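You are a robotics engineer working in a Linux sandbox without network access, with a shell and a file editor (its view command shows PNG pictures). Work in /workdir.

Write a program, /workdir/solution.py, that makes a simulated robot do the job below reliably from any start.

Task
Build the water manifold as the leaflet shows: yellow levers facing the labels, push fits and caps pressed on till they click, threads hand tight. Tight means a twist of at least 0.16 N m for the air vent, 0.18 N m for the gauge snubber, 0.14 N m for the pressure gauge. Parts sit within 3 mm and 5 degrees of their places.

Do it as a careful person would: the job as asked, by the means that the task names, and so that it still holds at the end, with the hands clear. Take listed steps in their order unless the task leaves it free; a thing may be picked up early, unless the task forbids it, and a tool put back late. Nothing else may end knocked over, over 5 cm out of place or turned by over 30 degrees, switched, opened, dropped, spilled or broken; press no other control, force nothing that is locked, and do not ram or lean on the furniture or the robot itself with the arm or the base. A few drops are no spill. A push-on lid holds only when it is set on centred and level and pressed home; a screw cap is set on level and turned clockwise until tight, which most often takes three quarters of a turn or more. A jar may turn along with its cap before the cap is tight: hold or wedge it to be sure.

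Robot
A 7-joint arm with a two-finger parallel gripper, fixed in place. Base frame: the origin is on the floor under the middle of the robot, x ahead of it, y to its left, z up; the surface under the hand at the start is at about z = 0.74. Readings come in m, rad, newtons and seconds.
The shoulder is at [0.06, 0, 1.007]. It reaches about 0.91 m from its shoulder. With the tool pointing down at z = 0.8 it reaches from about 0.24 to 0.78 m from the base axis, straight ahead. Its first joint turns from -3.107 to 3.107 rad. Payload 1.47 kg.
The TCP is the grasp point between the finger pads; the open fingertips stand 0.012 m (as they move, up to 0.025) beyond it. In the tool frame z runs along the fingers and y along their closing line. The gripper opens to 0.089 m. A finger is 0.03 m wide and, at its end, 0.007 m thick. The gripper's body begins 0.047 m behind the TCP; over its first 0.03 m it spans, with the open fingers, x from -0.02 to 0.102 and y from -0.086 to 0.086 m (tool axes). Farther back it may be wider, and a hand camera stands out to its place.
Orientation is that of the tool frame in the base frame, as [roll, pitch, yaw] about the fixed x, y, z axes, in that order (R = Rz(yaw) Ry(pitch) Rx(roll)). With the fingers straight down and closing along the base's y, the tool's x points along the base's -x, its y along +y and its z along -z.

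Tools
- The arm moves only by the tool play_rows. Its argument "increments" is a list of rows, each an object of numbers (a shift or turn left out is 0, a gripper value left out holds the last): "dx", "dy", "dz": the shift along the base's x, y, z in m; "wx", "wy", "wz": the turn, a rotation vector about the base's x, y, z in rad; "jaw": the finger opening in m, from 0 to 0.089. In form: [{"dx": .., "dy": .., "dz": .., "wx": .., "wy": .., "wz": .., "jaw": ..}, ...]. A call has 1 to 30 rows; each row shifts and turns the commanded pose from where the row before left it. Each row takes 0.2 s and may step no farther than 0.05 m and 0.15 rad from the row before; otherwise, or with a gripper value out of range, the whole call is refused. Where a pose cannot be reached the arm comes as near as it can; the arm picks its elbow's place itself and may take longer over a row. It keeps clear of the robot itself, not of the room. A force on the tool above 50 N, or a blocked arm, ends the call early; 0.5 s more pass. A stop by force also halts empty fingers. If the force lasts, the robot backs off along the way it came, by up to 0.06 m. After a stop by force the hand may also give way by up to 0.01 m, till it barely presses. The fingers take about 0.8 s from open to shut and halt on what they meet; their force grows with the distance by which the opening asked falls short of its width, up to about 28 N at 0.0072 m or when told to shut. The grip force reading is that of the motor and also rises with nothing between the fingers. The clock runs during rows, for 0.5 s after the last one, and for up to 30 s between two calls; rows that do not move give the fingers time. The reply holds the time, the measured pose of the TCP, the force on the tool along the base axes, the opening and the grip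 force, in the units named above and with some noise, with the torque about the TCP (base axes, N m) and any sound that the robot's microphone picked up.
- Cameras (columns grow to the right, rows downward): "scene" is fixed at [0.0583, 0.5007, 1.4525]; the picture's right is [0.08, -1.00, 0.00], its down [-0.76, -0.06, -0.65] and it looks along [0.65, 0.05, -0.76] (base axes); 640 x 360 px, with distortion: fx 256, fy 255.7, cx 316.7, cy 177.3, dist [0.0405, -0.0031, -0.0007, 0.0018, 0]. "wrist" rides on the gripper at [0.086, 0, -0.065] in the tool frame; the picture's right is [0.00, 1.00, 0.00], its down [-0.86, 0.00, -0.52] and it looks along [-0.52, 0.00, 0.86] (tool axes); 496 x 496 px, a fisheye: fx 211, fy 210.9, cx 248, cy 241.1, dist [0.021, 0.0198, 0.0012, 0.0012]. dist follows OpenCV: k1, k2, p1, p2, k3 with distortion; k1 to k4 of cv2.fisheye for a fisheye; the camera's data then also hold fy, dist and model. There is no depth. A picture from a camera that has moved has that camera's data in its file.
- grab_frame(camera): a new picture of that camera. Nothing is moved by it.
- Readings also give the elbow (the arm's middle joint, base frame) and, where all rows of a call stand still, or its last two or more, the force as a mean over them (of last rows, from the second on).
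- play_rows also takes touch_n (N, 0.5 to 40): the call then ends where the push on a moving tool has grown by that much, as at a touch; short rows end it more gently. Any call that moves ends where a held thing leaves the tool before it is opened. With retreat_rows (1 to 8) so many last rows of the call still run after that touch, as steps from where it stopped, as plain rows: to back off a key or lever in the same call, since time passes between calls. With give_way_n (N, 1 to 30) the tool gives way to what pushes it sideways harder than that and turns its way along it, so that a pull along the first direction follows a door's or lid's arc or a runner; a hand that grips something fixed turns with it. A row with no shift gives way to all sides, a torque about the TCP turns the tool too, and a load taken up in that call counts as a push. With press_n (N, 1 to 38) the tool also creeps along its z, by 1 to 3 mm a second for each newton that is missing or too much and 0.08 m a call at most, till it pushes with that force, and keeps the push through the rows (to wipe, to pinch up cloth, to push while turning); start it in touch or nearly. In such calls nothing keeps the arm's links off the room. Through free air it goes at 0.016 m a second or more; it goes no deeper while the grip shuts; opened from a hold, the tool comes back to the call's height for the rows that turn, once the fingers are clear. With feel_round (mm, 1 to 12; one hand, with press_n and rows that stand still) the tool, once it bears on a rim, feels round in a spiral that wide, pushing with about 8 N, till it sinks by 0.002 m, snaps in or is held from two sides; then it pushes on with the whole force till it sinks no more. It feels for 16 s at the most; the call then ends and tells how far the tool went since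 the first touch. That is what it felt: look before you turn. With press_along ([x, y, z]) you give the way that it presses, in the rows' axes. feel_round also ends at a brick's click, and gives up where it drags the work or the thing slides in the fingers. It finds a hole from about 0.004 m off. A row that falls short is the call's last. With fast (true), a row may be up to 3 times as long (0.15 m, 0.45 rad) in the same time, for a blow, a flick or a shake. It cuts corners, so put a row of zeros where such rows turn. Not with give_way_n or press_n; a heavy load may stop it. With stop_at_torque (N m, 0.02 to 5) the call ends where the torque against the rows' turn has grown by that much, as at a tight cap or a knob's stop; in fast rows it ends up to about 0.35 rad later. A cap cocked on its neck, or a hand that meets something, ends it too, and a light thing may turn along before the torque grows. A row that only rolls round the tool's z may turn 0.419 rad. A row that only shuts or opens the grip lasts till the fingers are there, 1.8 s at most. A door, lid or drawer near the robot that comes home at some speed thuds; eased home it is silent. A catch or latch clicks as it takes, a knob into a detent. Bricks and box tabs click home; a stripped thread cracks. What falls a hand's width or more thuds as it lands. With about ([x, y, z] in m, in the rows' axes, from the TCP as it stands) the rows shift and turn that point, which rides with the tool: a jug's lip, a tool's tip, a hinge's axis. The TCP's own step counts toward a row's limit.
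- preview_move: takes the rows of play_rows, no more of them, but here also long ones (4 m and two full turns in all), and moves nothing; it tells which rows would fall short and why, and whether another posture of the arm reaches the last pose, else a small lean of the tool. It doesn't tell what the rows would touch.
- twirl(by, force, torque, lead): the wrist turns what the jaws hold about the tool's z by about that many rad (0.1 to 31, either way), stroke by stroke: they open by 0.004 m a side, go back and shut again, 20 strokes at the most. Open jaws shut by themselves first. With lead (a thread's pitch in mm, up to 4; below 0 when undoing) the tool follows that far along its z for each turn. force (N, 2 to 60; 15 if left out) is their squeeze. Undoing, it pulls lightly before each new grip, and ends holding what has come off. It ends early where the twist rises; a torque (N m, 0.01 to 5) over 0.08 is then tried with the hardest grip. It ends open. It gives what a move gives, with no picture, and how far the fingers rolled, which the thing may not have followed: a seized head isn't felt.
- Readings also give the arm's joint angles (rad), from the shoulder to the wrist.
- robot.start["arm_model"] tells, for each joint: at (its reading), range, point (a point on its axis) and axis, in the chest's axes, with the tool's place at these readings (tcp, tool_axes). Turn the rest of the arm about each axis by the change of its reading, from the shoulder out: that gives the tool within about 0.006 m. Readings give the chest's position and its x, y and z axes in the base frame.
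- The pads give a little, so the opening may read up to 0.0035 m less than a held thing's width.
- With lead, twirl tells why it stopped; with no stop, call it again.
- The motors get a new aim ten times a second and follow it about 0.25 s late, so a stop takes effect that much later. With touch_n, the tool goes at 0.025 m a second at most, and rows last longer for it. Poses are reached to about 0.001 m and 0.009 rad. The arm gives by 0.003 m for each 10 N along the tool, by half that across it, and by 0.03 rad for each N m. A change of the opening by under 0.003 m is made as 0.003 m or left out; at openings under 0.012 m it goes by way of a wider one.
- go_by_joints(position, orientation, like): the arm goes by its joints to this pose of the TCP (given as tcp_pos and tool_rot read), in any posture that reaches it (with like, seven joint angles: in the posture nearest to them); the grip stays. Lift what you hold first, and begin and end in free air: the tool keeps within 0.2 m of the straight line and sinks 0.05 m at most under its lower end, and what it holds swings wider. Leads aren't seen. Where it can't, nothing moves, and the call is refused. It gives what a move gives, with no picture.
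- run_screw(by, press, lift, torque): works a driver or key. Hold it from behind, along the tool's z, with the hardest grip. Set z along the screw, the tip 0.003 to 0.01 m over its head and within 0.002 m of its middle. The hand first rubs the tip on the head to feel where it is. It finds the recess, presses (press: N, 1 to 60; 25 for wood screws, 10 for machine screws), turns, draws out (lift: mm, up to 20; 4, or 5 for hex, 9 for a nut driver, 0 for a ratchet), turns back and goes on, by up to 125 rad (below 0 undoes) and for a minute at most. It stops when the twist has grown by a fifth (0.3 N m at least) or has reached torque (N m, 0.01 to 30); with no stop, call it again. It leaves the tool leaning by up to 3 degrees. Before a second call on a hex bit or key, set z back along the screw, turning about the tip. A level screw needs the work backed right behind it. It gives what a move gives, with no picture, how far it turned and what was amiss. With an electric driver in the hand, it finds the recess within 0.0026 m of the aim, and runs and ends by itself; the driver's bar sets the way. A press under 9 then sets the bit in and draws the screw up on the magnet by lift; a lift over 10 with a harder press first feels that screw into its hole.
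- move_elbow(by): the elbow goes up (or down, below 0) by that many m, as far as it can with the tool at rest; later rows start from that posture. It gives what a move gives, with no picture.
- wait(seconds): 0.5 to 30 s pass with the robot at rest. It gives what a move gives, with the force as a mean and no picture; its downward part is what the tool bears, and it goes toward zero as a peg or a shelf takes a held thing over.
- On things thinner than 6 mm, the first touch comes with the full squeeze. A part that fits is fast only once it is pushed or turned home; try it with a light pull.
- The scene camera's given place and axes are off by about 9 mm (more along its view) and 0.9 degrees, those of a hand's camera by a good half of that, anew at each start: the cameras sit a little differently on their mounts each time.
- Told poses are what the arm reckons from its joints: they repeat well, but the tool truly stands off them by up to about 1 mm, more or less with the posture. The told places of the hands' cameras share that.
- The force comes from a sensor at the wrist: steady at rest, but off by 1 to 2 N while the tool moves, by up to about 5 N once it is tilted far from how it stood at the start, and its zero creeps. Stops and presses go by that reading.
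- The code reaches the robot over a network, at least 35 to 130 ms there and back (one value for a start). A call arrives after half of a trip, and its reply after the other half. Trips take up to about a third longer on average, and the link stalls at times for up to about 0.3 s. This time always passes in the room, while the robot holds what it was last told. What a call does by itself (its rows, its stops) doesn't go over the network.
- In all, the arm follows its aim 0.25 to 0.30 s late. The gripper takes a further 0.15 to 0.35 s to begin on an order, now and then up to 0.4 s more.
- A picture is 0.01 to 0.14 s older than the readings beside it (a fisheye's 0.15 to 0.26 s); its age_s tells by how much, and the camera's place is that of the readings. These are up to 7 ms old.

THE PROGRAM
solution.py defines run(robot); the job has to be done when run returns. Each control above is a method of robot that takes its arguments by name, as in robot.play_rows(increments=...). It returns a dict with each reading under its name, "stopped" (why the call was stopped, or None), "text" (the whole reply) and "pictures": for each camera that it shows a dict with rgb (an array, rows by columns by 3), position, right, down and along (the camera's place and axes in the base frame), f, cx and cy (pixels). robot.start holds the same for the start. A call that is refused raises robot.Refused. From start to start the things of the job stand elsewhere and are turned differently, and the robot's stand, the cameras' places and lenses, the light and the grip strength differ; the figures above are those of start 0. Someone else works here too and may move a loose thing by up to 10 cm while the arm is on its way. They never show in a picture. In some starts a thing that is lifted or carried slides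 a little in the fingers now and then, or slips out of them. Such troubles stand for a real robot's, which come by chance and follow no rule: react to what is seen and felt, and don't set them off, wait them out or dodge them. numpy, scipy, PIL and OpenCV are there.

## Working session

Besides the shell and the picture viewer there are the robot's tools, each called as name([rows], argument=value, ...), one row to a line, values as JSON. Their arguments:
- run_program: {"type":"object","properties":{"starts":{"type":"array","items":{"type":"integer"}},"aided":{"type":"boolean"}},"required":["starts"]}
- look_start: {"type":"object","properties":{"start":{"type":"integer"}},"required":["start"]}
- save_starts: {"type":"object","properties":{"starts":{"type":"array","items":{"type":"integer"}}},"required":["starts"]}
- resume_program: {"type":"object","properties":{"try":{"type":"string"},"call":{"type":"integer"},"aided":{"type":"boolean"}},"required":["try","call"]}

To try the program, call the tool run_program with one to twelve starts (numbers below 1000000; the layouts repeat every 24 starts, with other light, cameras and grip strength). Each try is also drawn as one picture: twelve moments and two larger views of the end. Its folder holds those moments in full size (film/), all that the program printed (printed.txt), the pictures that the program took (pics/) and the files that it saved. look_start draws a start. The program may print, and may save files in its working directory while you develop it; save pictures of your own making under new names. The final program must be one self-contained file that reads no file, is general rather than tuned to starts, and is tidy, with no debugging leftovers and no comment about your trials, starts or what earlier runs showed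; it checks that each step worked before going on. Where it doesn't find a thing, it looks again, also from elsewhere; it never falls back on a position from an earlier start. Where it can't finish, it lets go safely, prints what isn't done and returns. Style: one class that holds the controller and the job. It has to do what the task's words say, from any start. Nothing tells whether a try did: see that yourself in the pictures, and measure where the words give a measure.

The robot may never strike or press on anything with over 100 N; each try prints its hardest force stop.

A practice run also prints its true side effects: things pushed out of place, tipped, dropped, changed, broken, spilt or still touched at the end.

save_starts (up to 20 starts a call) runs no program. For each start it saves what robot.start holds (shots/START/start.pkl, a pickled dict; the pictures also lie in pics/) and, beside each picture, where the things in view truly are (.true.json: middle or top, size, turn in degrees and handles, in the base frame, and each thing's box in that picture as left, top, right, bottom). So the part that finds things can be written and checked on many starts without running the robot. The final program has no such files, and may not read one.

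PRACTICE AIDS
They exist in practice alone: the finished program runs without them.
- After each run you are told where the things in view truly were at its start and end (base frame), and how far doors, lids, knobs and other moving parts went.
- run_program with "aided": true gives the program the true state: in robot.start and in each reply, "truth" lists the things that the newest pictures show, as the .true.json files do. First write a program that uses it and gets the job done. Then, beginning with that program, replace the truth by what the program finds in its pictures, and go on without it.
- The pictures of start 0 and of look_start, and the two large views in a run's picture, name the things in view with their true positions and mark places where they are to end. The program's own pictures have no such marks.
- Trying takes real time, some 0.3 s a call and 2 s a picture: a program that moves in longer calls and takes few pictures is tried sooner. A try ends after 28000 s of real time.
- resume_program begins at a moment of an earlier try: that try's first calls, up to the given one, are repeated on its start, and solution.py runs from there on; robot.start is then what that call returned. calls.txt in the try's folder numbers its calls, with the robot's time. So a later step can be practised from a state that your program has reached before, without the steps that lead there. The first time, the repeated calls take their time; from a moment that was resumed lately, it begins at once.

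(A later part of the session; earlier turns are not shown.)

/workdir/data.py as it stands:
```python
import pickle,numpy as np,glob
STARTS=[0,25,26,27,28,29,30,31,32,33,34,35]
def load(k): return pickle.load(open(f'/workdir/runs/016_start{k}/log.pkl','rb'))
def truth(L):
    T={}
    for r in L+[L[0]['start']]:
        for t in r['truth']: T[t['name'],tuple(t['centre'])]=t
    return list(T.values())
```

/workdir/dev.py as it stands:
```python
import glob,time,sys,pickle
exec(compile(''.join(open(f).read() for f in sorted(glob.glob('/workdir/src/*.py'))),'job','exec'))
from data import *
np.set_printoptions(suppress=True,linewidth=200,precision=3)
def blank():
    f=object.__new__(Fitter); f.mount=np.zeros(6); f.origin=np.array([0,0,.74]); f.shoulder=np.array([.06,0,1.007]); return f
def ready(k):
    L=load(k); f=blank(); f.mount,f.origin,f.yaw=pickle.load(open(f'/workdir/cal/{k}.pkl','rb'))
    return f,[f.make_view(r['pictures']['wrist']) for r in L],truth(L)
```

```bash
cd /workdir; cat src/f_see.py src/g_parts.py
```

```text
    # ---- Cameras ----

    def look(self):
        self.note(self.robot.wait(seconds=0.5))
        return self.make_view(self.robot.grab_frame(camera="wrist")["pictures"]["wrist"])

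    def look_from(self, along, across, height, heading=0, lean=28):
        """Take a picture from about a place in the manifold's frame."""
        eye = self.on_bench([along, across, height])
        radius, azimuth = self.polar(eye)
        for share, other in itertools.product((0, 0.15, 0.3, 0.6, 1), (lean, 25, 38, 12, 0)):
            rot = hand(self.yaw + (90 + heading) * DEG, other * DEG)
            pos = eye + share * (0.55 - radius) * turn(azimuth)[:, 0] - rot @ CAMERA
            pos[2] = max(pos[2], self.clear_height(pos, rot, WIDE))
            if self.postures(pos[None], rot[None])[1][0]:
                break
        self.travel(pos, rot, WIDE)
        return self.look()

    def look_round(self, point):
        """Three close views of a point from different sides."""
        along, across, height = (point - self.origin) @ turn(self.yaw)
        return [self.look_from(along + x, across + y, height + 0.16, heading, lean)
                for x, y, heading, lean in ((-0.07, -0.04, -20, 25), (0.0, 0.05, 0, 10), (0.07, -0.04, 20, 25))]

    def make_view(self, picture):
        rows, columns = np.indices(picture["rgb"].shape[:2])
        clear = np.ones(rows.shape, bool)
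        if picture["model"] == "fisheye":
            aside = abs(columns - picture["cx"])
            clear = (np.hypot(aside, rows - picture["cy"]) < 232) & (rows < 365) & ((rows < 272) | (aside < 50))
        view = Record(lens=picture, eye=np.array(picture["position"]), mask=clear.astype(np.float32),
                      axes=np.array([picture["right"], picture["down"], picture["along"]]),
                      tones=tones(picture["rgb"]), edges=edge_tensor(picture["rgb"]))
        view.told = view.eye, view.axes
        if picture["model"] == "fisheye":
            view.eye, view.axes = self.remounted(view, self.mount)
        return view

    @staticmethod
    def remounted(view, mount):
        """A wrist view's eye and axes, given the error of the camera's mount."""
        eye, axes = view.told
        return eye + mount[:3] @ axes, rotation(mount[3:]) @ axes

    def bench_grid(self, step, height=0.0, area=BENCH):
        """A level grid of points over the bench, with its rows along the manifold."""
        along, across = np.meshgrid(np.arange(*area[:2], step), np.arange(*area[2:], step))
        return self.on_bench(np.dstack([along, across, np.full_like(along, height)]))

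    def on_bench(self, points):
        """From the manifold's frame to the base frame."""
        return self.origin + np.asarray(points) @ turn(self.yaw).T

    def match_views(self, views):
        """Spots of the bench seen in two views: both views' numbers and both pixels."""
        step, patch, slack = 1.1 * MM, 8, 12
        grid = self.bench_grid(step, 3 * MM)
        flats = []
        for view in views:
            pixels = project(view, grid)
            flat = sample(view.tones[..., 0], pixels)
            clear = (sample(view.mask, pixels) > 0.99) & (np.linalg.norm(grid - view.eye, axis=2) < 0.42)
            clear = cv2.erode(clear.astype(np.uint8), np.ones((2 * (patch + slack) + 1,) * 2), borderValue=0)
            flats.append((blur(flat, 0.7) - blur(flat, 5), clear))
        matches = []
        for (i, (first, clear_i)), (j, (second, clear_j)) in itertools.combinations(enumerate(flats), 2):
            corners = cv2.goodFeaturesToTrack(first, 150, 0.002, 9, mask=clear_i & clear_j, blockSize=7)
            for x, y in [] if corners is None else corners[:, 0].astype(int):
                a, b = patch, patch + slack
                offset = peak_offset(cv2.matchTemplate(second[y - b:y + b + 1, x - b:x + b + 1],
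                                                       first[y - a:y + a + 1, x - a:x + a + 1], cv2.TM_CCOEFF_NORMED))
                if offset is not None:
                    twin = grid[y, x] + turn(self.yaw)[:, :2] @ offset * step
                    matches.append([i, j, *project(views[i], grid[y, x]), *project(views[j], twin)])
        return np.array(matches).reshape(-1, 6)

    def calibrate(self, views):
        """Find how the wrist camera truly sits: rays to the same spot have to meet, most of them on the bench."""
        def misfit(mount, softness, weight):
            eyes, axes = map(np.array, zip(*(self.remounted(view, mount) for view in views)))
            a, b = np.einsum("ni,nij->nj", rays[0], axes[first]), np.einsum("ni,nij->nj", rays[1], axes[second])
            normal, base = np.cross(a, b), eyes[second] - eyes[first]
            size = np.linalg.norm(normal, axis=1)
            s, t = ((np.cross(base, ray) * normal).sum(1) / size**2 for ray in (b, a))
            apart, height = (base * normal).sum(1) / size, eyes[first, 2] + a[:, 2] * s - self.origin[2]
            miss = np.r_[apart, weight * height * size] / np.tile(np.hypot(s, t), 2) * views[0].lens["f"] / softness
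            return np.r_[np.sign(miss) * np.sqrt(np.log1p(miss**2)), mount / np.repeat([0.005, 0.01], 3)]

        for weight in (0.0, 0.5):
            matches = self.match_views(views)
            if len(matches) < 100:
                raise Trouble("the views of the bench don't match")
            first, second = matches[:, :2].T.astype(int)
            rays = [fisheye_rays(views[0].lens, matches[:, k:k + 2]) for k in (2, 4)]
            for softness in (1.5, 0.5):
                self.mount = least_squares(misfit, self.mount, args=(softness, weight), x_scale=MM, max_nfev=12).x
            for view in views:
                view.eye, view.axes = self.remounted(view, self.mount)

    # ---- Finding the manifold ----

    def spot_manifold(self, view):
        """Roughly place the manifold by its copper pipe and its red and blue clamps."""
        step = 5 * MM
        x, y = np.meshgrid(*[np.arange(-1.0, 1.0, step)] * 2)
        grid = np.dstack([x + self.shoulder[0], y + self.shoulder[1], np.full_like(x, self.origin[2] + 0.042)])
        pixels = project(view, grid)
        colour = sample(view.tones[..., 1:] - np.median(view.tones[view.mask > 0], 0)[1:], pixels)
        in_reach = (abs(np.hypot(x, y) - 0.62) < 0.27) & (sample(view.mask, pixels) > 0.99)
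        in_reach &= unit(grid - view.eye) @ view.axes[2] > 0.45
        offsets = np.dstack(np.meshgrid(*[np.arange(-37, 38) * step] * 2))
        best = (0.0, None, None)
        for yaw in np.arange(0, 360, 5) * DEG:
            facing = in_reach & (abs(wrap(yaw + np.pi / 2 - np.arctan2(y, x))) < 70 * DEG)
            if not facing.any():
                continue
            along, across = np.moveaxis(offsets @ turn(yaw)[:2, :2], -1, 0)
            pattern = np.zeros((*along.shape, 2), np.float32)
            pattern[(abs(across) < 0.014) & (abs(along) < 0.17)] = 0.35, -0.25
            for middle, tint in CLAMPS:
                pattern[(abs(along - middle) < 0.007) & (abs(across) < 0.017)] = tint
            window = ((abs(across) < 0.035) & (abs(along) < 0.175)).astype(np.float32)
            pattern = blur(pattern, 0.8)
            pattern = (pattern - pattern[window > 0].mean(0)) * window[..., None]
            match = sum(cv2.filter2D(colour[..., k], -1, pattern[..., k]) for k in (0, 1))
            spread = (cv2.filter2D((colour**2).sum(2), -1, window)
                      - (cv2.filter2D(colour, -1, window) ** 2).sum(2) / window.sum())
            score = facing * match / np.linalg.norm(pattern) / np.sqrt(spread + 0.002 * window.sum())
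            if score.max() > best[0]:
                best = score.max(), grid.reshape(-1, 3)[score.argmax(), :2], yaw
        return best

    def fit_manifold(self, views):
        """Place the manifold exactly by the outlines of its stubs and ports."""
        def moves(points):
            axes = turn(self.yaw)
            return span * axes[:, 0], span * axes[:, 1], span * np.cross(UP, points - self.origin) / COLD_PORT

        for span in (8 * MM, 3 * MM, 1 * MM):
            sights = []
            for along, drums in [(u, STUB) for u in STUBS] + [(u, PORT) for u in (HOT_PORT, COLD_PORT)]:
                foot = self.on_bench([along, 0, 0])
                for view in sorted(views, key=lambda v: np.linalg.norm(v.eye - foot))[:6]:
                    points, tangents = drum_outline(drums, view.eye - foot)
                    sights.append((view, points + foot, tangents))
            shares, strength = fit_outline(sights, moves, 2)
            along, across, twist = span * shares
            self.origin, self.yaw = self.on_bench([along, across, 0]), self.yaw + twist / COLD_PORT
        return strength

    def find_manifold(self):
        """Find the manifold from above, first where the scene camera suggests, and return that view."""
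        guesses = [self.spot_manifold(self.make_view(self.robot.start["pictures"]["scene"]))[1:]]
        guesses += [(self.shoulder[:2] + 0.6 * turn(azimuth)[:2, 0], azimuth - np.pi / 2)
                    for azimuth in np.array([45, 0, 90, -45, -90]) * DEG]
        for place, yaw in guesses:
            if place is not None:
                self.origin[:2], self.yaw = place, yaw
                view = self.look_from(0, -0.08, 0.42, 0)
                score, place, yaw = self.spot_manifold(view)
                if score > 0.58:
                    self.origin[:2], self.yaw = place, yaw
                    return view
        raise Trouble("the manifold isn't to be seen")

    def manifold_posts(self):
        posts = [(x, 0, 14.5 * MM, 52 * MM) for x in np.linspace(-0.175, 0.175, 36)]
        posts += [(x, y, 7 * MM, 55 * MM) for x, _ in CLAMPS for y in MM * np.array([-11, 0, 11, 18])]
        posts += [(x, y, 8 * MM, 12 * MM) for x in np.linspace(-0.193, 0.193, 33) for y in (-0.031, 0.031)]
        posts += [(x, y, 8 * MM, 12 * MM) for x in (-0.193, 0.193) for y in (-0.016, 0, 0.016)]
        posts += [(x, 0, *STUB[1, ::2]) for x in STUBS] + [(x, 0, *PORT[1, ::2]) for x in (HOT_PORT, COLD_PORT)]
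        posts = np.array(posts)
        x, y, top = self.on_bench(posts[:, [0, 1, 3]]).T
        return np.c_[x, y, posts[:, 2], top]

    def rack_posts(self):
        """The rack, by the row of risers that stand in it."""
        feet = np.array([part.pos[:2] for part in self.loose if "riser" in part.name])
        if len(feet) < 2:
            return np.zeros((0, 4))
        middle = feet.mean(0)
        way = np.linalg.svd(feet - middle)[2][0]
        ends = (feet - middle) @ way
        return np.array([[*(middle + way * x + way[::-1] * [y, -y]), 9 * MM, self.origin[2] + RACK_TOP]
                         for x in np.linspace(ends.min() - 0.018, ends.max() + 0.018, 22) for y in (-0.012, 0.012)])

    # ---- Finding the parts ----

    @staticmethod
    def glance(view, grid):
        """The pixels of a grid of points in a view, and which of them it sees from well above."""
        pixels = project(view, grid)
        return pixels, (sample(view.mask, pixels) > 0.99) & (unit(view.eye - grid)[..., 2] > 0.6)

    def tints_at(self, views, grid):
        """The tints that most of the views show at a grid of points."""
        pixels, valid = zip(*(self.glance(view, grid) for view in views))
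        return median_where(np.array([sample(v.tones, p) for v, p in zip(views, pixels)]), np.array(valid)) - self.wood

    def slants_at(self, views, grid):
        """The mean direction of the edges that the views show at a level grid, as a doubled angle's vector."""
        total, count = 0.0, 0.5
        for view in views:
            pixels, valid = self.glance(view, grid)
            xx, xy, yy = np.moveaxis(edge_tensor(sample(view.lens["rgb"], pixels)), -1, 0)
            total, count = total + np.array([xx - yy, xy]) * valid / (xx + yy + 0.001), count + valid
        return (total / count).astype(np.float32)

    def map_bench(self, views):
        """Find the wood's tint, the bench's extent and what covers it."""
        self.wood = 0.0
        self.wood = np.median(self.tints_at(views, self.bench_grid(0.01, area=(-0.3, 0.3, -0.28, 0.06))), (0, 1))
        tints = blur(self.tints_at(views, self.bench_grid(CELL, 5 * MM)), 0.7)
        bare = ((abs(tints[..., 1]) < 0.1) & (abs(tints[..., 2] + 0.05) < 0.15)).astype(np.uint8)
        bare = cv2.morphologyEx(bare, cv2.MORPH_OPEN, np.ones((5, 5)))
        _, labels, stats, _ = cv2.connectedComponentsWithStats(bare)
        bare = (labels == 1 + stats[1:, cv2.CC_STAT_AREA].argmax()).astype(np.uint8)
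        top = cv2.fillConvexPoly(np.zeros_like(bare), cv2.convexHull(cv2.findNonZero(bare)), 1)
        self.chart = Record(grey=tints[..., 2] > 0.1, inland=CELL * cv2.distanceTransform(top, cv2.DIST_L2, 5),
                            covered=CELL * cv2.distanceTransform(1 - bare, cv2.DIST_L2, 5))

    def map_clutter(self):
        """Make posts of the leaflet and the other things on the bench that aren't part of the job."""
        grid = self.bench_grid(CELL)
        known = np.vstack([self.fixtures] + [posts_of(part) for part in self.loose])
        apart = (np.linalg.norm(grid[..., None, :2] - known[:, :2], axis=-1) - known[:, 2]).min(-1) > 16 * MM
        clutter = (self.chart.grey & apart & (self.chart.inland > 10 * MM)).astype(np.uint8)
        clutter = cv2.morphologyEx(clutter, cv2.MORPH_CLOSE, np.ones((7, 7)))
        _, labels, stats, _ = cv2.connectedComponentsWithStats(clutter)
        clutter = (clutter > 0) & (stats[labels, cv2.CC_STAT_AREA] > (0.03 / CELL) ** 2)
        behind = (grid - self.origin) @ turn(self.yaw)[:, 1] > 0.04
        tops = np.clip(np.cumsum(clutter & behind, 0) * CELL / np.tan(LEAFLET_LEAN) + 0.02, 0.045, 0.28)
        posts = np.dstack([grid[..., :2], np.full_like(tops, 2.5 * CELL), grid[..., 2] + tops])
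        self.clutter = posts[::3, ::3][clutter[::3, ::3]]

    def likely_places(self, name, layers):
        """Where on the bench a kind's rim and tints show best, the likeliest first."""
        kind = KINDS[name]
        x, y = np.meshgrid(*[np.arange(-18, 19) * CELL / 2] * 2)
        radius = np.hypot(x, y) + 1e-9
        ring = np.exp(-((radius - kind.rim[0]) / (CELL / 2)) ** 2)
        score = np.maximum(0.02, sum(cv2.filter2D(slant, -1, ring / ring.sum() * weight / radius**2) for slant, weight
                                     in zip(layers(self.slants_at, kind.foot + kind.rim[1]), (x * x - y * y, 2 * x * y))))
        for inner, outer, height, tint in kind.tints:
            zone = (radius >= inner) & (radius <= outer)
            match = resemblance(layers(self.tints_at, kind.foot + height), tint)
            score *= abs(cv2.filter2D(match, -1, zone / zone.sum())) ** (1 / len(kind.tints))
        peaks = (score == cv2.dilate(score, np.ones((11, 11)))) & (cv2.resize(self.chart.covered, score.shape[::-1]) < 0.033)
        return self.bench_grid(CELL / 2, kind.foot)[peaks][np.argsort(-score[peaks])]

    def likeness(self, part, views):
        """How well the tints at a part's place agree with its kind, from 0 to 1."""
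        matches = []
        for inner, outer, height, tint in KINDS[part.name].tints:
            points = np.array([circle(radius, height, along, 16)[0] for radius in np.linspace(inner, outer, 3)
                               for along in (BAR_HOLES if part.name == "label bar" else [0.0])])
            points = part.pos + points @ part.rot.T
            matches.append(max(resemblance(self.tints_at([view], points), tint).mean() for view in views))
        return np.prod(matches) ** (1 / len(matches))

    @staticmethod
    def nearest(views, part, count=5):
        """The views that show a part best."""
        views = [view for view in views if sample(view.mask, project(view, part.pos)[None, None])[0, 0] > 0.99]
        return sorted(views, key=lambda view: np.linalg.norm(view.eye - part.pos))[:count]

    @staticmethod
    def adjust(part, views, shifts=(), turns=(), lever=False):
        """Lay a part's outline on the edges in the views, and return how strong they are there.

        shifts holds vectors as long as the part may move either way, turns holds rotation vectors.
        """
        pivot = part.pos + part.rot[:, 2] * KINDS[part.name].height / 2
        amounts, strength = fit_outline(
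            [part_outline(part, view, lever) for view in views],
            lambda points: [*shifts, *(np.cross(axis, points - pivot) for axis in turns)])
        twist = rotation(amounts[len(shifts):] @ np.reshape(turns, (-1, 3)))
        part.pos = pivot + twist @ (part.pos - pivot) + amounts[:len(shifts)] @ np.reshape(shifts, (-1, 3))
        part.rot = twist @ part.rot
        return strength

    def face(self, part, views):
        """Turn a valve to where its yellow lever shows, and the bar to where its holes and labels show."""
        yaws = np.arange(0, 360, 3) * DEG

        def tints(points):
            return self.tints_at(views, part.pos + np.array([MM * np.array(points) @ turn(yaw).T for yaw in yaws]))

        if part.name == "valve":
            lever = tints([(x, -20.5, z) for x in (-4, -2, 0, 2, 4) for z in (44, 50, 56)])
            yellowest = yaws[resemblance(lever, YELLOW).mean(1).argmax()]
            trials = [Record(name=part.name, pos=part.pos, rot=turn(yellowest + k * 12 * DEG)) for k in range(-3, 4)]
            part.rot = max(trials, key=lambda trial: self.adjust(trial, views, turns=[7 * DEG * UP], lever=True)).rot
            self.adjust(part, views, turns=[3 * DEG * UP], lever=True)
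        elif part.name == "label bar":
            holes = resemblance(tints([(x, y, 14) for x in BAR_HOLES / MM for y in (-4, 0, 4)]), HOLE)
            white = resemblance(tints([(x, y, 14) for x in (-75, -25, 25, 75) for y in (-8, 0, 8)]), WHITE)
            part.rot = turn(yaws[(holes.mean(1) * white.mean(1)).argmax()])
            self.adjust(part, views, turns=[3 * DEG * UP])
            yaws = heading_of(part.rot) + np.array([0, np.pi])
            labels = tints([(x, y, 14) for x in (-100, -50, 50, 100) for y in (-15, -14, -13, 13, 14, 15)])
            redness = labels[..., 1] - labels[..., 2]
            part.rot = turn(yaws[(redness[:, :12].sum(1) - redness[:, 12:].sum(1)).argmax()])

    def locate(self, part, views, span):
        """Place a standing part exactly, within span of where it is thought to be; return how sure that is."""
        views = self.nearest(views, part)
        if not views:
            return 0.0
        turns = [span / 0.1 * UP] * (part.name == "label bar")
        strength = self.adjust(part, views, span * np.eye(3)[:2], turns)
        return strength * self.likeness(part, views)

    def find_parts(self, views, wanted):
        """The standing parts in the views, at most as many of each kind as are wanted."""
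        @functools.cache
        def layers(measure, height):
            return measure(views, self.bench_grid(CELL / 2, height))

        candidates = []
        for name, count in wanted.items():
            for pos in self.likely_places(name, layers)[:7 if name == "label bar" else count + 3] if count else []:
                part = Record(name=name, pos=pos, rot=np.eye(3))
                if name == "label bar":
                    self.face(part, views)
                part.sureness = self.locate(part, views, 3 * MM)
                candidates.append(part)
        parts = []
        for part in sorted(candidates, key=lambda candidate: -candidate.sureness):
            if (part.sureness > SURE and sum(other.name == part.name for other in parts) < wanted[part.name]
                    and (abs((part.pos - self.origin) @ turn(self.yaw))[:2] > PLATE).any()
                    and all(gap_between(posts_of(part), posts_of(other)) > -4 * MM for other in parts)):
                parts.append(part)
                if part.name == "valve":
                    self.face(part, self.nearest(views, part))
        return parts
```

```bash
cd /workdir; cat src/h_plan.py devlog.py
```

```text
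    # ---- Planning ----

    def seated(self, seat, rise=0.0):
        """A part as it stands when it is home, or some way above that."""
        return Record(name=seat.name, pos=self.on_bench([seat.along, 0, seat.home + rise]), rot=turn(self.yaw))

    def has_room(self, pos, rot, gap, posts):
        """Whether the empty hand reaches a pose and can come down to it between some posts."""
        return (self.postures(pos + [[0, 0, 0], [0, 0, 0.03]], np.array([rot, rot]))[1].all()
                and clearance((pos + hand_points(0.0, gap) @ rot.T)[None], posts)[0] > TIGHT * MM)

    def room(self, part, posts, grip, headings):
        """For each heading, the millimetres of room round the hand that holds a part; below zero if out of reach."""
        width, rots = grip.width, hand(headings, grip.lean)
        tcp = tcp_at(part, grip, rots)
        posts = posts[np.linalg.norm(posts[:, :2] - part.pos[:2], axis=1) + posts[:, 2] > KINDS[part.name].width / 2 + MM]
        if part.name == "valve" and not grip.flat:
            posts = np.vstack([posts, posts_of(part)[-3:]])
        room = np.full(len(headings), -1.0)
        free = np.flatnonzero((abs(np.sin(headings - heading_of(part.rot))) < 0.01) | (not grip.flat))
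        room[free] = clearance(tcp[free, None] + hand_points(width, width + SLACK) @ rots[free].transpose(0, 2, 1), posts)
        free = np.flatnonzero(room > 0)
        if len(free):
            reached = self.postures(np.vstack([tcp[free], tcp[free] + 0.07 * UP]), np.vstack([rots[free]] * 2))[1]
            room[free[~reached.reshape(2, -1).all(0)]] = -1
        return room / MM

    def within_grasp(self, part, posts, room=TIGHT):
        return any(self.room(part, posts, grip, heading_of(part.rot) + HEADINGS).max() >= room
                   for grip in KINDS[part.name].grips)

    def plan(self, part, goal, posts, sweep=False):
        """The cheapest way to take a part to a goal, or None; with sweep there must be room to screw it on."""
        def cost_of(room):
            return np.where(room < TIGHT, np.inf, 20 / np.clip(room, TIGHT, 10) - 2)

        headings, goal_headings, best = heading_of(part.rot) + HEADINGS, heading_of(goal.rot) + HEADINGS, None
        askew, goal_askew = (abs(wrap(angles - self.polar(thing.pos)[1]))
                             for angles, thing in ((headings, part), (goal_headings, goal)))
        for grip in KINDS[part.name].grips:
            if best and best.cost < grip.cost + 1:
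                break
            if grip.flat and goal.pos[2] > self.origin[2] + 0.02:
                continue
            pick_cost = cost_of(self.room(part, posts, grip, headings)) + 0.5 * askew + grip.cost
            if np.isinf(pick_cost.min()):
                continue
            goal_room = self.room(goal, posts, grip, goal_headings)
            for strides, stride_cost in ((16, 0.0), (12, 1.0), (8, 3.0), (5, 6.0)) if sweep else ((0, 0.0),):
                goal_cost = cost_of(np.min([np.roll(goal_room, k) for k in range(strides + 1)], 0))
                costs = pick_cost[:, None] + goal_cost + np.roll(goal_askew, strides // 2) + stride_cost
                if part.name in ("valve", "label bar"):
                    costs[~np.eye(len(HEADINGS), dtype=bool)] = np.inf
                i, j = np.unravel_index(costs.argmin(), costs.shape)
                if costs[i, j] < (best.cost if best else np.inf):
                    best = Record(part=part, grip=grip, heading=headings[i], pos=goal.pos, cost=costs[i, j],
                                  rot=turn(goal_headings[j] - headings[i]) @ part.rot, stroke=strides * HEADINGS[1])
        return best

    def plan_fit(self, part, seat, posts):
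        if seat.name != "label bar":
            return self.plan(part, self.seated(seat), posts, sweep=seat.twist > 0)
        goal, grip, ways = self.seated(seat), KINDS[seat.name].grips[0], []
        sides, rolls = np.array([0, np.pi]), np.arange(0, 11) * DEG
        for side, room in zip(sides, self.room(part, posts, grip, heading_of(part.rot) + sides)):
            rots = rotation(np.outer(rolls, goal.rot[:, 0])) @ hand(self.yaw + side, grip.lean)
            high, low = (rolls[self.postures(tcp_at(goal, grip, rots) + rise * UP, rots)[1]]
                         for rise in (seat.entry - seat.home + 0.012, 0.01))
            if room >= TIGHT and len(high) and len(low):
                high, low = (rotation(angles[0] * goal.rot[:, 0]) @ goal.rot for angles in (high, low))
                ways.append(Record(part=part, grip=grip, heading=heading_of(part.rot) + side, pos=goal.pos,
                                   rot=high, low_rot=low, cost=np.arccos(high[2, 2]) / DEG + 20 / room))
        return min(ways, key=lambda way: way.cost, default=None)

    def free_spots(self, part):
        """Places on the bench with much room round them and in easy reach, the best first."""
        grid = self.bench_grid(CELL)[::4, ::4][self.chart.inland[::4, ::4] > 0.035]
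        posts = self.obstacles(part)
        length = np.linspace(-0.11, 0.11, 9) if part.name == "label bar" else [0.0]
        gaps = np.min([np.linalg.norm(grid[:, None, :2] + along * turn(self.yaw)[:2, 0] - posts[:, :2], axis=2)
                       for along in length], 0) - posts[:, 2] - KINDS[part.name].width / 2
        room = (gaps - 0.4 * np.maximum(posts[:, 3] - self.origin[2] - 0.04, 0)).min(1)
        along, across, _ = ((grid - self.origin) @ turn(self.yaw)).T
        score = (np.minimum(room, 0.04) - 0.2 * np.maximum(abs(self.polar(grid)[0] - 0.52) - 0.08, 0)
                 - 0.3 * np.maximum(across + 0.13, 0) - 0.02 * np.linalg.norm(grid - part.pos, axis=1))
        score[(gaps.min(1) < 0.008) | (abs(along) + max(length) > 0.3)] = -1
        spots = []
        while len(spots) < 8 and score.max() > -1:
            spots.append(grid[score.argmax()])
            score[np.linalg.norm(grid - spots[-1], axis=1) < 0.03] = -1
        return spots

    def plan_aside(self, part):
        """A way to move a part to a free spot from which it can be fitted later, or None."""
        posts, seat = self.obstacles(part), self.open_seats(part.name)[0]
        if self.within_grasp(part, posts):
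            for pos, yaw in itertools.product(self.free_spots(part), (0, 60, -60) if part.name == "valve" else (0,)):
                spot = Record(name=part.name, pos=pos, rot=turn(self.yaw + yaw * DEG))
                way = self.plan(part, spot, posts)
                if way and self.plan_fit(spot, seat, self.obstacles_at(seat, part)):
                    return way
        return None

    def plan_down(self):
        """A free spot on which to stand the part in the hand."""
        part, grip, posts = self.held.part, self.held.grip, self.obstacles()
        for pos, yaw in itertools.product(self.free_spots(part), np.array([0, 60, -60, 120, -120, 180]) * DEG):
            spot = Record(name=part.name, pos=pos, rot=turn(self.yaw + yaw))
            if self.room(spot, posts, grip, hand_heading(spot.rot @ self.held.twist.T)[None])[0] > TIGHT:
                return spot
        raise Trouble(f"there is no room to put the {part.name} down")

    def open_seats(self, name):
        return [seat for seat in SEATS[len(self.fitted):] if seat.name == name]

    def obstacles_at(self, seat, part):
        """The posts that will stand when it is a seat's turn, leaving out the part meant for it."""
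        coming = SEATS[len(self.fitted):SEATS.index(seat)]
        used = [other for other in self.loose if any(other.name == earlier.name for earlier in coming)]
        return np.vstack([self.obstacles(part, *used), *(posts_of(self.seated(earlier)) for earlier in coming)])

    def next_move(self, seat):
        """The way to fit a part on the seat, or else to move one aside first; and whether it is the former."""
        for part in self.loose:
            if not self.within_grasp(part, self.obstacles_at(self.open_seats(part.name)[-1], part), TIGHT + 1):
                way = part.name == seat.name and self.plan_fit(part, seat, self.obstacles(part))
                if way:
                    return way, True
                if way := self.plan_aside(part):
                    return way, False
        parts = [part for part in self.loose if part.name == seat.name]
        ways = [way for part in parts if (way := self.plan_fit(part, seat, self.obstacles(part)))]
        if ways:
            return min(ways, key=lambda way: way.cost), True
        for part in parts:
            if way := self.plan_aside(part):
                return way, False
        for count, part in itertools.product((1, 2, 3), parts):
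            near = [other for other in self.loose if other is not part and "riser" not in other.name
                    and gap_between(posts_of(other), posts_of(part)) < 0.09]
            for group in itertools.combinations(near, count):
                if self.within_grasp(part, self.obstacles(part, *group)):
                    for other in group:
                        if way := self.plan_aside(other):
                            return way, False
        raise Trouble(f"there is no {seat.name} within grasp")


# ======== development only ========
import pickle as _pk, time as _tm, traceback as _tb
_F = open('trace.txt', 'w', buffering=1); _PICS = []; _N = [0]
np.set_printoptions(suppress=True, linewidth=250, precision=1)
_SKIP = ('t','mean force','stops so far','tcp_pos','tool_rot','ft_force','wrist_torque','finger_gap','gripper_force','joint angles','elbow','chest position','chest axes',"joints allow a turn about the tool's z of")
def _B(s, p): return (p - s.origin) @ turn(s.yaw) * 1e3
def _L(s, *a): print('%d %.0f' % (_N[0], s.reply['t']), *a, file=_F)
def _P(s, p): return '%s %s yaw %.1f tilt %.1f' % (p.name, _B(s, p.pos), wrap(heading_of(p.rot) - s.yaw) / DEG, np.arccos(min(1, p.rot[2, 2])) / DEG)
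class _Rb:
    def __init__(s, robot): s.r = robot; s.start = robot.start; s.Refused = robot.Refused; s.f = None
    def __getattr__(s, n):
        def call(**k):
            r = getattr(s.r, n)(**k); _N[0] += 1; f = s.f
            if n == 'grab_frame':
                p = dict(r['pictures'][k['camera']]); p['rgb'] = cv2.imencode('.png', p['rgb'])[1]
                with open('pics.pkl', 'ab') as o: _pk.dump(dict(n=_N[0], pic=p, truth=r.get('truth'), reply={a: b for a, b in f.reply.items() if a != 'truth'}, held=f.held, mount=f.mount, origin=f.origin, yaw=f.yaw, wood=f.wood), o)
                if f.held and r.get('truth'):
                    q = f.in_hand(); mid = q.pos + q.rot @ [0, -.0045 * (q.name == 'valve'), KINDS[q.name].height / 2]
                    t = min(r['truth'], key=lambda t: np.linalg.norm(np.array(t.get('centre', [9, 9, 9])) - mid))
                    if np.linalg.norm(t['centre'] - mid) < .03: _L(f, 'TRUE', t['name'], 'off', (t['centre'] - mid) @ turn(hand_heading(f.rot)) * 1e3, 'yaw %.1f' % (wrap(t['yaw'] * DEG - heading_of(q.rot)) / DEG), 'tilt', t['tilt'])
            elif r.get('truth') and False: pass
            if n == 'grab_frame' and r.get('truth') and not f.held:
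                f.levers = {int(round((_B(f, t['centre'])[0] + 103) / 50)): round(wrap(t['yaw'] * DEG - f.yaw) / DEG) for t in r['truth'] if 'valve' in t['name'] and abs(_B(f, t['centre'])[1]) < 8 and abs(_B(f, t['centre'])[0]) < 120}
            if n == 'grab_frame': pass
            elif n != 'wait' or 'heard' in r['text']:
                t = np.array(r['tcp_pos']); R = Rotation.from_euler('xyz', r['tool_rot']).as_matrix()
                ex = [l[:260] for l in r['text'].split('\n') if l.split(':')[0] not in _SKIP]
                print('    %d %.1f' % (_N[0], r['t']), len(k.get('increments', ())), {a: b for a, b in k.items() if a not in ('increments', 'position', 'orientation', 'like')} or '',
                      ('foot %s' % _B(f, t + R @ f.held.offset)) if f.held else 'tcp %s' % _B(f, t), 'e', (t - f.pos) * 1e3, 'F', r['ft_force'] - f.tare, 'T', r['wrist_torque'][2], 'g %.1f' % (r['finger_gap'] * 1e3), 'j3 %.1f' % r['joint angles'][2], ex or '', file=_F)
            return r
        return call
def _wrap(name, before=None, after=None):
    raw = Fitter.__dict__[name]; fn = getattr(Fitter, name)
    def w(s, *a, **k):
        st = before(s, *a) if before else None
        try: r = fn(s, *a, **k)
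        except Trouble as e:
            if not hasattr(e, 'told'): e.told = 1; _L(s, 'TROUBLE in', name, e)
            raise
        if after: after(s, r, st, *a)
        return r
    setattr(Fitter, name, w)
def _hold(s): p = s.in_hand(); return p.pos.copy(), p.rot.copy()
def _hold2(s, r, st):
    p = s.in_hand(); R = s.measured()[1]; w = rotation_vector(p.rot @ st[1].T); m = p.rot[:, 2] - st[1][:, 2]; d = p.pos - st[0]; fw = np.cross(UP, R[:, 1])
    _L(s, 'HOLD', p.name, 'str %s foot fw %.1f up %.1f tilt %.1f yaw %.1f' % (r and round(r, 2), d @ fw * 1e3, d[2] * 1e3, w @ R[:, 1] / DEG, w[2] / DEG))
def _stock(s, r, st, *a):
    _L(s, 'STOCK', len(s.loose), 'origin', (s.origin * 1e3), 'yaw %.2f' % (s.yaw / DEG), 'mount', s.mount * 1e3)
    for p in s.loose: _L(s, '  ', _P(s, p), '%.2f' % p.sureness)
def _loc(s, r, st, p, v, span):
    if len(v) <= 3: _L(s, 'LOCATE', p.name, '%.2f' % r, _B(s, p.pos) - _B(s, st))
_wrap('check_hold', _hold, _hold2)
_wrap('enter', lambda s, *a: _N[0], lambda s, r, st, mouth, *a: _L(s, 'ENTERED calls', _N[0] - st, (s.in_hand().pos - mouth) @ turn(hand_heading(s.rot)) * 1e3))
_wrap('take_stock', None, _stock)
_wrap('locate', lambda s, p, *a: p.pos.copy(), _loc)
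_wrap('next_move', None, lambda s, r, st, seat: _L(s, 'MOVE', 'fit' if r[1] else 'aside', _P(s, r[0].part), '>', _B(s, r[0].pos), 'lean %.0f h %.0f ahead %.0f flat %d head %.0f cost %.1f' % (r[0].grip.lean / DEG, r[0].grip.height * 1e3, r[0].grip.ahead * 1e3, r[0].grip.flat, wrap(r[0].heading - s.yaw - np.pi / 2) / DEG, r[0].cost)))
_wrap('inspect', None, lambda s, r, st, seat: _L(s, 'INSPECT', r and (_P(s, r), 'rise %.1f' % ((r.pos[2] - s.origin[2] - seat.home) * 1e3), '%.2f' % r.sureness), 'clicked', s.clicked, sorted(getattr(s, 'levers', {}).items()) if seat.name == 'valve' else ''))
_wrap('screw_on', None, lambda s, r, st, *a: _L(s, 'SCREWED', r))
for _n in ('pick', 'press', 'press_from_above', 'put_down', 'recover', 'slide_on', 'install', 'fit', 'pinch_lever', 'screw_again', 'look_round', 'square_lever', 'finish'):
    if _n in Fitter.__dict__: _wrap(_n, lambda s, *a, n=_n: n in ('install', 'fit', 'square_lever', 'finish') or _L(s, n))
def run(robot):
    rb = _Rb(robot); f = rb.f = Fitter(rb); t0 = _tm.time()
    try: f.run()
    except Exception: print(_tb.format_exc()[-700:]); _F.write(_tb.format_exc())
    print('real %.0f s' % (_tm.time() - t0))
```

```bash
cd /workdir; cat src/i_job.py; cat ed.py tv.py rl.py
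```

```text
    # ---- Handling parts ----

    def in_hand(self):
        """The held part, placed by the tool's measured pose."""
        tcp, rot = self.measured()
        part = self.held.part
        part.pos, part.rot = tcp + rot @ self.held.offset, rot @ self.held.twist
        return part

    def hold(self, part, grip):
        """Note how a part sits between the closed fingers."""
        tcp, rot = self.measured()
        offset, twist = (part.pos - tcp) @ rot, rot.T @ part.rot
        offset[1] = -(twist @ grip.centre)[1]
        self.held = Record(part=part, grip=grip, offset=offset, twist=twist)

    def tool_for(self, pos, rot):
        """The tool's pose that gives the held part a pose."""
        tool = rot @ self.held.twist.T
        return pos - tool @ self.held.offset, tool

    def hover(self, pos, rot):
        self.travel(np.r_[pos[:2], max(pos[2] + 0.05, self.clear_height(pos, rot, WIDE))], rot, WIDE)

    def unmoved(self, part, views, slack):
        """Whether some views show a part where it is thought to be."""
        twin = Record(**vars(part))
        if self.locate(twin, views, 6 * MM) < SURE:
            return False
        self.face(twin, views)
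        return (np.linalg.norm(twin.pos - part.pos) < slack
                and abs(wrap(heading_of(twin.rot) - heading_of(part.rot))) < (8 if part.name == "valve" else 1.5) * DEG)

    def grasp(self, part, grip, rot):
        """From above a part, go down and close the fingers on it."""
        pos, gap = tcp_at(part, grip, rot), grip.width + SLACK
        above = np.r_[pos[:2], min(self.pos[2], self.clear_height(pos, rot, gap) - 0.01)]
        self.play(self.line(above, rot) + [gap], gap)
        self.settle(pos)
        if self.shift((pos[2] - self.measured()[0][2]) * UP, touch_n=5) and self.measured()[0][2] > pos[2] + 3 * MM:
            raise Trouble(f"the hand met something on its way to the {part.name}")
        self.play([0.0])
        if abs(self.reply["finger_gap"] - grip.width) > 3.5 * MM:
            raise Trouble(f"the fingers didn't get the {part.name}")
        self.hold(part, grip)

    def pick(self, way):
        """Make sure that a part is still there, in doubt from several sides, and take it."""
        part, rot = way.part, hand(way.heading, way.grip.lean)
        self.hover(tcp_at(part, way.grip, rot), rot)
        if not self.unmoved(part, [self.look()], 2.5 * MM):
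            if not self.unmoved(part, self.look_round(part.pos + KINDS[part.name].height * UP), 1.5 * MM):
                raise Trouble(f"the {part.name} isn't where it was")
            self.hover(tcp_at(part, way.grip, rot), rot)
        self.grasp(part, way.grip, rot)
        self.loose = [other for other in self.loose if other is not part]
        self.held.origin = Record(**vars(part))
        self.play(self.line(self.pos + 0.028 * UP, step=0.01))

    def check_hold(self):
        """See how the part sits in the fingers now; it may have slid or turned."""
        self.look()
        self.tare = np.array(self.reply["ft_force"])

    def lower(self, height):
        """Lower the held part till it touches or its foot is at a height; return how far above that it is."""
        self.shift((height - self.in_hand().pos[2]) * UP, touch_n=4)
        return self.in_hand().pos[2] - height

    def bring(self, pos, rot, height):
        """Carry the held part to some height above a place, lower it gently and line it up just above that place."""
        self.travel(*self.tool_for(pos + height * UP, rot))
        self.check_hold()
        self.play(self.line(*self.tool_for(pos + height * UP, rot)))
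        if self.lower(pos[2] + 4 * MM) > 2 * MM:
            self.shift(4 * MM * UP)
        self.settle(pos, self.held.offset)

    def put_down(self, spot):
        """Stand the held part on the bench or in its rack."""
        if foot := KINDS[self.held.part.name].foot:
            self.enter(np.r_[spot.pos[:2], self.origin[2] + RACK_TOP], spot.rot, RACK_TOP - foot)
        else:
            self.bring(spot.pos, spot.rot, 0.066)
        if self.lower(spot.pos[2] - 10 * MM) > 25 * MM:
            self.clutter = np.vstack([self.clutter, [*spot.pos[:2], 0.02, self.in_hand().pos[2]]])
            raise Trouble("the spot isn't free")
        self.ease()
        part = self.in_hand()
        part.pos[2], part.rot = spot.pos[2], turn(heading_of(part.rot))
        self.let_go()
        self.loose.append(part)

    # ---- Fitting ----

    def press(self, depth, force=PUSH):
        """Push straight down in steps, till a click, the force, or depth is passed; then ease off."""
        start = self.measured()[0]
        for _ in range(25):
            load, moved = self.load(), self.measured()[0] - start
            if self.clicked or load[2] > force or moved[2] < -depth:
                break
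            aside = np.clip(0.3 * MM * load[:2] - 0.3 * moved[:2], -2 * MM, 2 * MM)
            self.shift(np.r_[aside, -MM * np.clip((force + 3 - load[2]) / 3, 1.5, 4)])
        self.ease()

    def enter(self, mouth, rot, depth):
        """Start the held part into or onto a mouth; where it lands on the rim, lift it and try close by."""
        self.bring(mouth, rot, 0.03)
        self.clicked, level, heights = False, self.measured()[0][2], {}
        for _ in PROBES:
            rim, best = max([mouth[2], *heights.values()]), min(heights, key=heights.get, default=None)
            probe = best if heights and heights[best] < rim - BITE else PROBES[len(heights)]
            if heights:
                self.shift((level - self.measured()[0][2]) * UP)
                self.settle(mouth + turn(hand_heading(self.rot)) @ [*probe, 0], self.held.offset)
            left = self.lower(mouth[2] - depth)
            if left > depth - BITE - MM:
                self.press(left, 7)
            heights[probe] = self.in_hand().pos[2]
            if self.clicked or heights[probe] < rim - BITE:
                return
            level = max(level, self.measured()[0][2] + 3 * MM)
        raise Trouble(f"the {self.held.part.name} doesn't go on")

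    def press_from_above(self, seat, rise):
        """Push a part home with the fingertips on its top; it stands rise above its home."""
        top = self.seated(seat).pos + (KINDS[seat.name].height + rise) * UP
        gap = {"valve": 14 * MM, "label bar": 22 * MM}.get(seat.name, 0.0)
        posts = self.obstacles(self.fitted[-1])
        posts = posts[np.linalg.norm(posts[:, :2] - top[:2], axis=1) > 0.01]
        for lean, heading in itertools.product(np.array([25, 38, 12]) * DEG, np.array([90, 75, 105, 60, 120]) * DEG):
            rot = hand(self.yaw + heading, lean)
            pos = top - rot @ [-14 * MM, 0, fingertip(gap)]
            if self.has_room(pos, rot, gap, posts):
                break
        else:
            raise Trouble(f"the top of the {seat.name} is out of reach")
        self.travel(pos + 0.012 * UP, rot, gap)
        self.settle(pos)
        self.tare, self.clicked = np.array(self.reply["ft_force"]), False
        touched = self.shift(-(0.018 + rise) * UP, touch_n=5)
        self.press(self.measured()[0][2] - pos[2] + rise + 8 * MM)
        self.shift(0.02 * UP)
        if not touched:
            raise Trouble(f"the {seat.name} can't be felt on its seat")

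    def screw_on(self, seat, stroke):
        """Turn the held part clockwise, stroke by stroke, till it is hand tight."""
        def swing(start, end):
            angles = np.linspace(start, end, int(abs(end - start) / 0.13) + 2)[1:]
            sinks = THREAD_LEAD * (done + np.maximum(angles, start)) / (2 * np.pi)
            return [(centre + turn(-angle) @ (pos - centre) - sink * UP, turn(-angle) @ rot)
                    for angle, sink in zip(angles, sinks)]

        centre, held, (pos, rot) = self.in_hand().pos, self.held, self.measured()
        idle, done, angle, patience, hard_steps = self.reply["wrist_torque"][2], 0.0, 0.0, 0, 0
        while done + angle < MOST_TURNS * 2 * np.pi:
            if angle > stroke - 2 * DEG:
                self.held = None
                self.play([held.grip.width + SLACK, *swing(angle, 0.0), 0.0])
                self.held, done, angle = held, done + angle, 0.0
            if patience:
                self.play(swing(angle, angle + 3 * DEG))
                angle, patience = angle + 3 * DEG, patience - 1
            else:
                patience = 6 * self.play(swing(angle, stroke), stop_at_torque=0.2)
                angle = wrap(hand_heading(rot) - hand_heading(self.rot))
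            twist = self.reply["wrist_torque"][2] - idle
            hard_steps += twist > seat.twist + SPARE_TWIST / 2
            if twist > seat.twist + SPARE_TWIST or hard_steps > 8:
                self.ease()
                return done + angle
            if twist > 0.16:
                patience = 4
        raise Trouble(f"the {seat.name} doesn't get tight")

    def screw_again(self, seat, part):
        """Take hold of a part that sits loosely on its thread, and screw it on."""
        way = self.plan(part, part, self.obstacles(self.fitted[-1]), sweep=True)
        if not way:
            raise Trouble(f"the {seat.name} is out of reach")
        rot = hand(way.heading + heading_of(way.rot) - heading_of(part.rot), way.grip.lean)
        self.hover(tcp_at(part, way.grip, rot), rot)
        self.tare = np.array(self.reply["ft_force"])
        self.grasp(part, way.grip, rot)
        self.screw_on(seat, way.stroke)
        self.let_go()

    def slide_on(self, way):
        """Lower the bar along the risers till the palm is just above them."""
        self.play(self.line(*self.tool_for(way.pos + 0.011 * UP, way.low_rot), step=0.005), touch_n=6)
        self.ease()

    def pinch_lever(self, along, gap):
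        """Close the fingertips on a fitted valve's lever from the front, which turns it to their middle."""
        back, posts = -0.016 * turn(self.yaw)[:, 1], self.obstacles()
        for lean in np.array([45, 52, 38, 60]) * DEG:
            rot = hand(self.yaw + np.pi / 2, lean)
            pos = self.on_bench([along, -15 * MM, 103 * MM]) - rot @ [15 * MM, 0, fingertip(0.011)]
            high = posts[posts[:, 3] > self.origin[2] + 0.14]
            if self.has_room(pos + back, rot, gap, posts) and self.has_room(pos, rot, gap, high):
                break
        else:
            raise Trouble("a lever is out of reach")
        self.travel(pos + back, rot, gap)
        self.settle(pos + back)
        self.shift((pos[2] - self.measured()[0][2]) * UP - back, touch_n=6)
        self.play([0.0])
        self.play([gap])
        self.shift(back)

    def square_lever(self, seat):
        """See to it that the lever of the valve on a seat faces the labels."""
        along = seat.along
        for attempt in range(ATTEMPTS):
            valve = self.inspect(seat)
            askew = wrap(heading_of(valve.rot) - self.yaw)
            if abs(askew) < (2.0 + 0.5 * attempt) * DEG:
                return
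            aside = -LEVER[:, 1].mean() * np.sin(askew)
            along -= aside * bool(attempt)
            self.pinch_lever(along, 0.021 + 2 * abs(aside))
        raise Trouble("a lever doesn't stay facing the labels")

    def inspect(self, seat):
        """The part on a seat as it is seen from the front."""
        part = self.seated(seat)
        view = self.look_from(seat.along, -0.10, seat.home + KINDS[seat.name].height + 0.12, 0)
        for span in (12 * MM, 3 * MM):
            part.sureness = self.adjust(part, [view], [span * UP, 2 * MM * part.rot[:, 0]])
        part.sureness *= self.likeness(part, [view])
        if part.sureness < SURE:
            raise Trouble(f"the {seat.name} isn't to be seen on its seat")
        if part.name == "valve":
            for span in (20 * DEG, 3 * DEG):
                self.adjust(part, [view], turns=[span * UP], lever=True)
        return part

    def install(self, seat, way):
        """Put the held part on its seat, and fasten it as far as the grip can."""
        self.enter(self.on_bench([seat.along, 0, seat.entry]), way.rot, min(seat.entry - seat.home, 0.022))
        if seat.twist:
            self.screw_on(seat, way.stroke)
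        elif seat.name == "label bar":
            self.slide_on(way)
        else:
            self.press(self.in_hand().pos[2] - way.pos[2] + 9 * MM)
        self.fast = self.clicked or seat.twist > 0
        self.let_go()
        self.fitted.append(self.seated(seat, 0.01))

    def finish(self, seat):
        """Check the part that was last put on, and do what it still lacks."""
        part = self.inspect(seat)
        rise = max(0.0, part.pos[2] - self.seated(seat).pos[2])
        if seat.twist and not self.fast:
            self.screw_again(seat, part)
        elif not self.fast and (seat.name != "label bar" or rise > 2 * MM):
            self.press_from_above(seat, rise)
            if not self.clicked and self.inspect(seat).pos[2] > self.seated(seat).pos[2] + 2.5 * MM:
                raise Trouble(f"the {seat.name} doesn't go home")
        self.fast = True
        self.fitted[-1] = self.seated(seat)
        if seat.name == "valve" or "riser" in seat.name:
            self.square_lever(next(other for other in SEATS if (other.name, other.along) == ("valve", seat.along)))

    # ---- The job ----

    def take_stock(self, views=()):
        """Look over the bench for the parts that are still to be fitted, from other places too if one is missing."""
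        wanted, views = {name: len(self.open_seats(name)) for name in KINDS}, list(views)
        for aside, turned in ((0.0, 0), (0.04, -35)):
            views += [self.look_from(x + aside, y + aside, z, heading + turned * np.sign(heading or 1), lean)
                      for x, y, z, heading, lean in SURVEY[::-1 if turned else 1]]
            if not self.chart:
                self.calibrate(views)
                if self.fit_manifold(views) < SURE:
                    raise Trouble("the manifold's stubs aren't to be seen")
                self.map_bench(views)
            self.loose = self.find_parts(views, wanted)
            if len(self.loose) == sum(wanted.values()):
                break

    def get_clear(self):
        """Stand down what is in the hand, or leave it where it is stuck, and lift the hand."""
        self.ease()
        if self.held and not self.shift(0.03 * UP, touch_n=12):
            self.put_down(self.held.origin if "riser" in self.held.part.name else self.plan_down())
        else:
            self.ease()
            self.let_go()
        self.shift(0.08 * UP, touch_n=15)

    def recover(self, step):
        """Get clear after a mishap; unless the step's part is on its seat, look at the bench anew."""
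        self.fast &= len(self.fitted) > step
        self.get_clear()
        self.fitted[step:] = [self.seated(SEATS[step], 0.02)]
        try:
            self.inspect(SEATS[step])
        except Trouble:
            self.fitted.pop()
            self.take_stock()

    def fetch(self, seat):
        """Take a part for a seat, moving others aside first if need be; return the way to fit it."""
        for _ in range(8):
            way, fits = self.next_move(seat)
            self.pick(way)
            if fits:
                return way
            self.put_down(way)
        raise Trouble(f"no {seat.name} can be got at")

    def fit(self, step):
        seat = SEATS[step]
        for attempt in range(ATTEMPTS):
            try:
                if attempt:
                    self.recover(step)
                if len(self.fitted) == step:
                    self.install(seat, self.fetch(seat))
                return self.finish(seat)
            except (Trouble, self.robot.Refused) as trouble:
                print(f"Trouble with the {seat.name}: {trouble}.")
        raise Trouble(f"the {seat.name} couldn't be fitted")

    def run(self):
        step = 0
        try:
            self.take_stock([self.find_manifold()])
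            self.fixtures = np.vstack([self.manifold_posts(), self.rack_posts()])
            self.map_clutter()
            for step in range(len(SEATS)):
                self.fit(step)
            step = len(SEATS)
            for seat in SEATS:
                if seat.name == "valve":
                    self.square_lever(seat)
            print("The manifold is built.")
        except (Trouble, self.robot.Refused) as trouble:
            print(f"Stopped: {trouble}. Not done: {', '.join(seat.name for seat in SEATS[step:]) or 'the last check'}.")
            self.get_clear()
        self.look_from(0, -0.16, 0.34, 0)


def run(robot):
    Fitter(robot).run()
def sub(f,a,b,n=1):
    f='/workdir/'+(f if '.' in f else 'src/'+f+'.py')
    s=open(f).read(); assert s.count(a)>=1,(f,a); open(f,'w').write(s.replace(a,b) if n==0 else s.replace(a,b,n))
def method(f,name,new):
    import re
    f='/workdir/src/'+f+'.py'; s=open(f).read()
    m=re.search(r'(    @\w+\n)?    def '+name+r'\(.*?\n(?=\n    (def |@|# )|\n\n|\Z)',s,re.S); assert m,name
    s=s[:m.start()]+new.strip('\n')+'\n'+s[m.end():] if new else s[:m.start()]+s[m.end()+1:]
    open(f,'w').write(s)
# trace view: python3 tv.py run from to   (call numbers); without numbers only the headline lines
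import sys,re
L=open(f'/workdir/runs/{sys.argv[1]}/trace.txt').read().split('\n')
for l in L:
    if not l.strip() or not l.split()[0].isdigit(): 
        if l.strip() and "tb" in sys.argv: print(l[:200])
        continue
    n=int(l.split()[0])
    if re.match(r'\d+ \d+    ',l) and 'stock' not in sys.argv: continue
    if len(sys.argv)>3 and sys.argv[2].isdigit():
        if not int(sys.argv[2])<=n<=int(sys.argv[3]): continue
    elif l.startswith('    ') or len(l.split())==3: continue
    l=re.sub(r"stopped in row (\d+): the force on the tool changed.*?['\"](?=[],])",r"TOUCH\1",l)
    l=re.sub(r"stopped in row (\d+): the torque.*?['\"](?=[],])",r"TORQ\1",l)
    l=l.replace("{'stop_at_torque': ",'{sat ').replace("'touch_n': ",'tn ').replace(", 'press_along': [0, 0, -1]",'')
    print(re.sub(r'\s+',' ',l).replace('[ ','[')[:300])
# loads the pictures of a run
from dev import *
import cv2
def pics(run):
    L=[]
    with open(f'/workdir/runs/{run}/pics.pkl','rb') as o:
        while 1:
            try: r=pickle.load(o)
            except EOFError: break
            r['pic']['rgb']=cv2.imdecode(r['pic']['rgb'],1); L.append(r)
    return L
def state(r,last=None):
    f=blank(); s=last or r; f.mount,f.origin,f.yaw,f.wood=s['mount'],s['origin'],s['yaw'],s['wood']; f.reply=r['reply']; f.held=r['held']
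    return f,f.make_view(r['pic'])
def draw(view,sets,box=None,z=3):
    im=view.lens['rgb'][...,::-1].copy(); im=cv2.resize(im,None,fx=z,fy=z,interpolation=cv2.INTER_CUBIC)
    for pts,col in sets:
        for x,y in project(view,pts): cv2.circle(im,(int((x+.5)*z),int((y+.5)*z)),1,col,-1)
    if box: x0,y0,x1,y1=box; im=im[y0*z:y1*z,x0*z:x1*z]
    return im
def tile(ims,n,out='/workdir/v/a.png'):
    while len(ims)%n: ims.append(ims[0]*0)
    cv2.imwrite(out,np.vstack([np.hstack(ims[i:i+n]) for i in range(0,len(ims),n)]))
```

```bash
cd /workdir; head -c 3000 runs/021_start48/trace.txt | cut -c1-260; echo; head -12 runs/021_start48/calls.txt | cut -c1-200; cat runs/021_start48/printed.txt | head; cat dev.py
```

```text
    1 7.9 30  tcp [ 133.4 -378.7  315.4] e [ -83.8 -242.7   -0.1] F [0.1 0.  0.3] T -0.02 g 88.9 j3 -0.6 ['out of reach, approached as far as the arm can: row 12 (row 12: joint 7 at its end (1 is at the shoulder); short by 0.01 m and 0.105 rad)']
    2 12.8 21  tcp [ 267.  -632.   308.5] e [ -84.6 -273.6   -6.9] F [ 0.  -0.5  0.3] T 0.03 g 88.9 j3 -0.7 
    3 17.6 21  tcp [ 400.7 -885.4  301.8] e [ -84.6 -273.7   -6.7] F [ 0.  -0.2  0.1] T 0.01 g 88.9 j3 -1.0 
    4 18.4 1  tcp [ 400.4 -885.2  301.6] e [ -84.7 -273.4   -6.9] F [ 0.1 -0.1  0.3] T 0.0 g 88.9 j3 -1.0 
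    5 22.1 3 {'touch_n': 15} tcp [ 400.3 -885.1  382.3] e [ -84.7 -273.2   -6.2] F [ 0.1 -0.1  0.2] T -0.02 g 88.9 j3 -1.0 
    6 27.2 22  tcp [ 133.1 -459.1  235.4] e [ -85.2 -273.4   -6.8] F [ 0.2 -0.2  0.3] T -0.01 g 88.9 j3 -1.0 
    7 32.0 21  tcp [   0.6 -204.7  242.1] e [ 1.   0.1 -0.1] F [ 0.2 -0.2  0.2] T 0.03 g 88.9 j3 -1.2 

1 7.9 s play_rows
2 12.8 s play_rows
3 17.6 s play_rows
4 18.4 s play_rows
5 22.1 s play_rows
6 27.2 s play_rows
7 32.0 s play_rows
8 33.0 s wait
9 33.1 s grab_frame
Stopped: row 1 steps farther than a row can; nothing moved. Not done: gauge snubber, pressure gauge, air vent, vent cap, valve, valve, valve, valve, valve, red riser, red riser, blue riser, blue riser, blue riser, label bar, test cap, test cap, test cap, test cap, test cap.
real 30 s
import glob,time,sys,pickle
exec(compile(''.join(open(f).read() for f in sorted(glob.glob('/workdir/src/*.py'))),'job','exec'))
from data import *
np.set_printoptions(suppress=True,linewidth=200,precision=3)
def blank():
    f=object.__new__(Fitter); f.mount=np.zeros(6); f.origin=np.array([0,0,.74]); f.shoulder=np.array([.06,0,1.007]); return f
def ready(k):
    L=load(k); f=blank(); f.mount,f.origin,f.yaw=pickle.load(open(f'/workdir/cal/{k}.pkl','rb'))
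    return f,[f.make_view(r['pictures']['wrist']) for r in L],truth(L)
```

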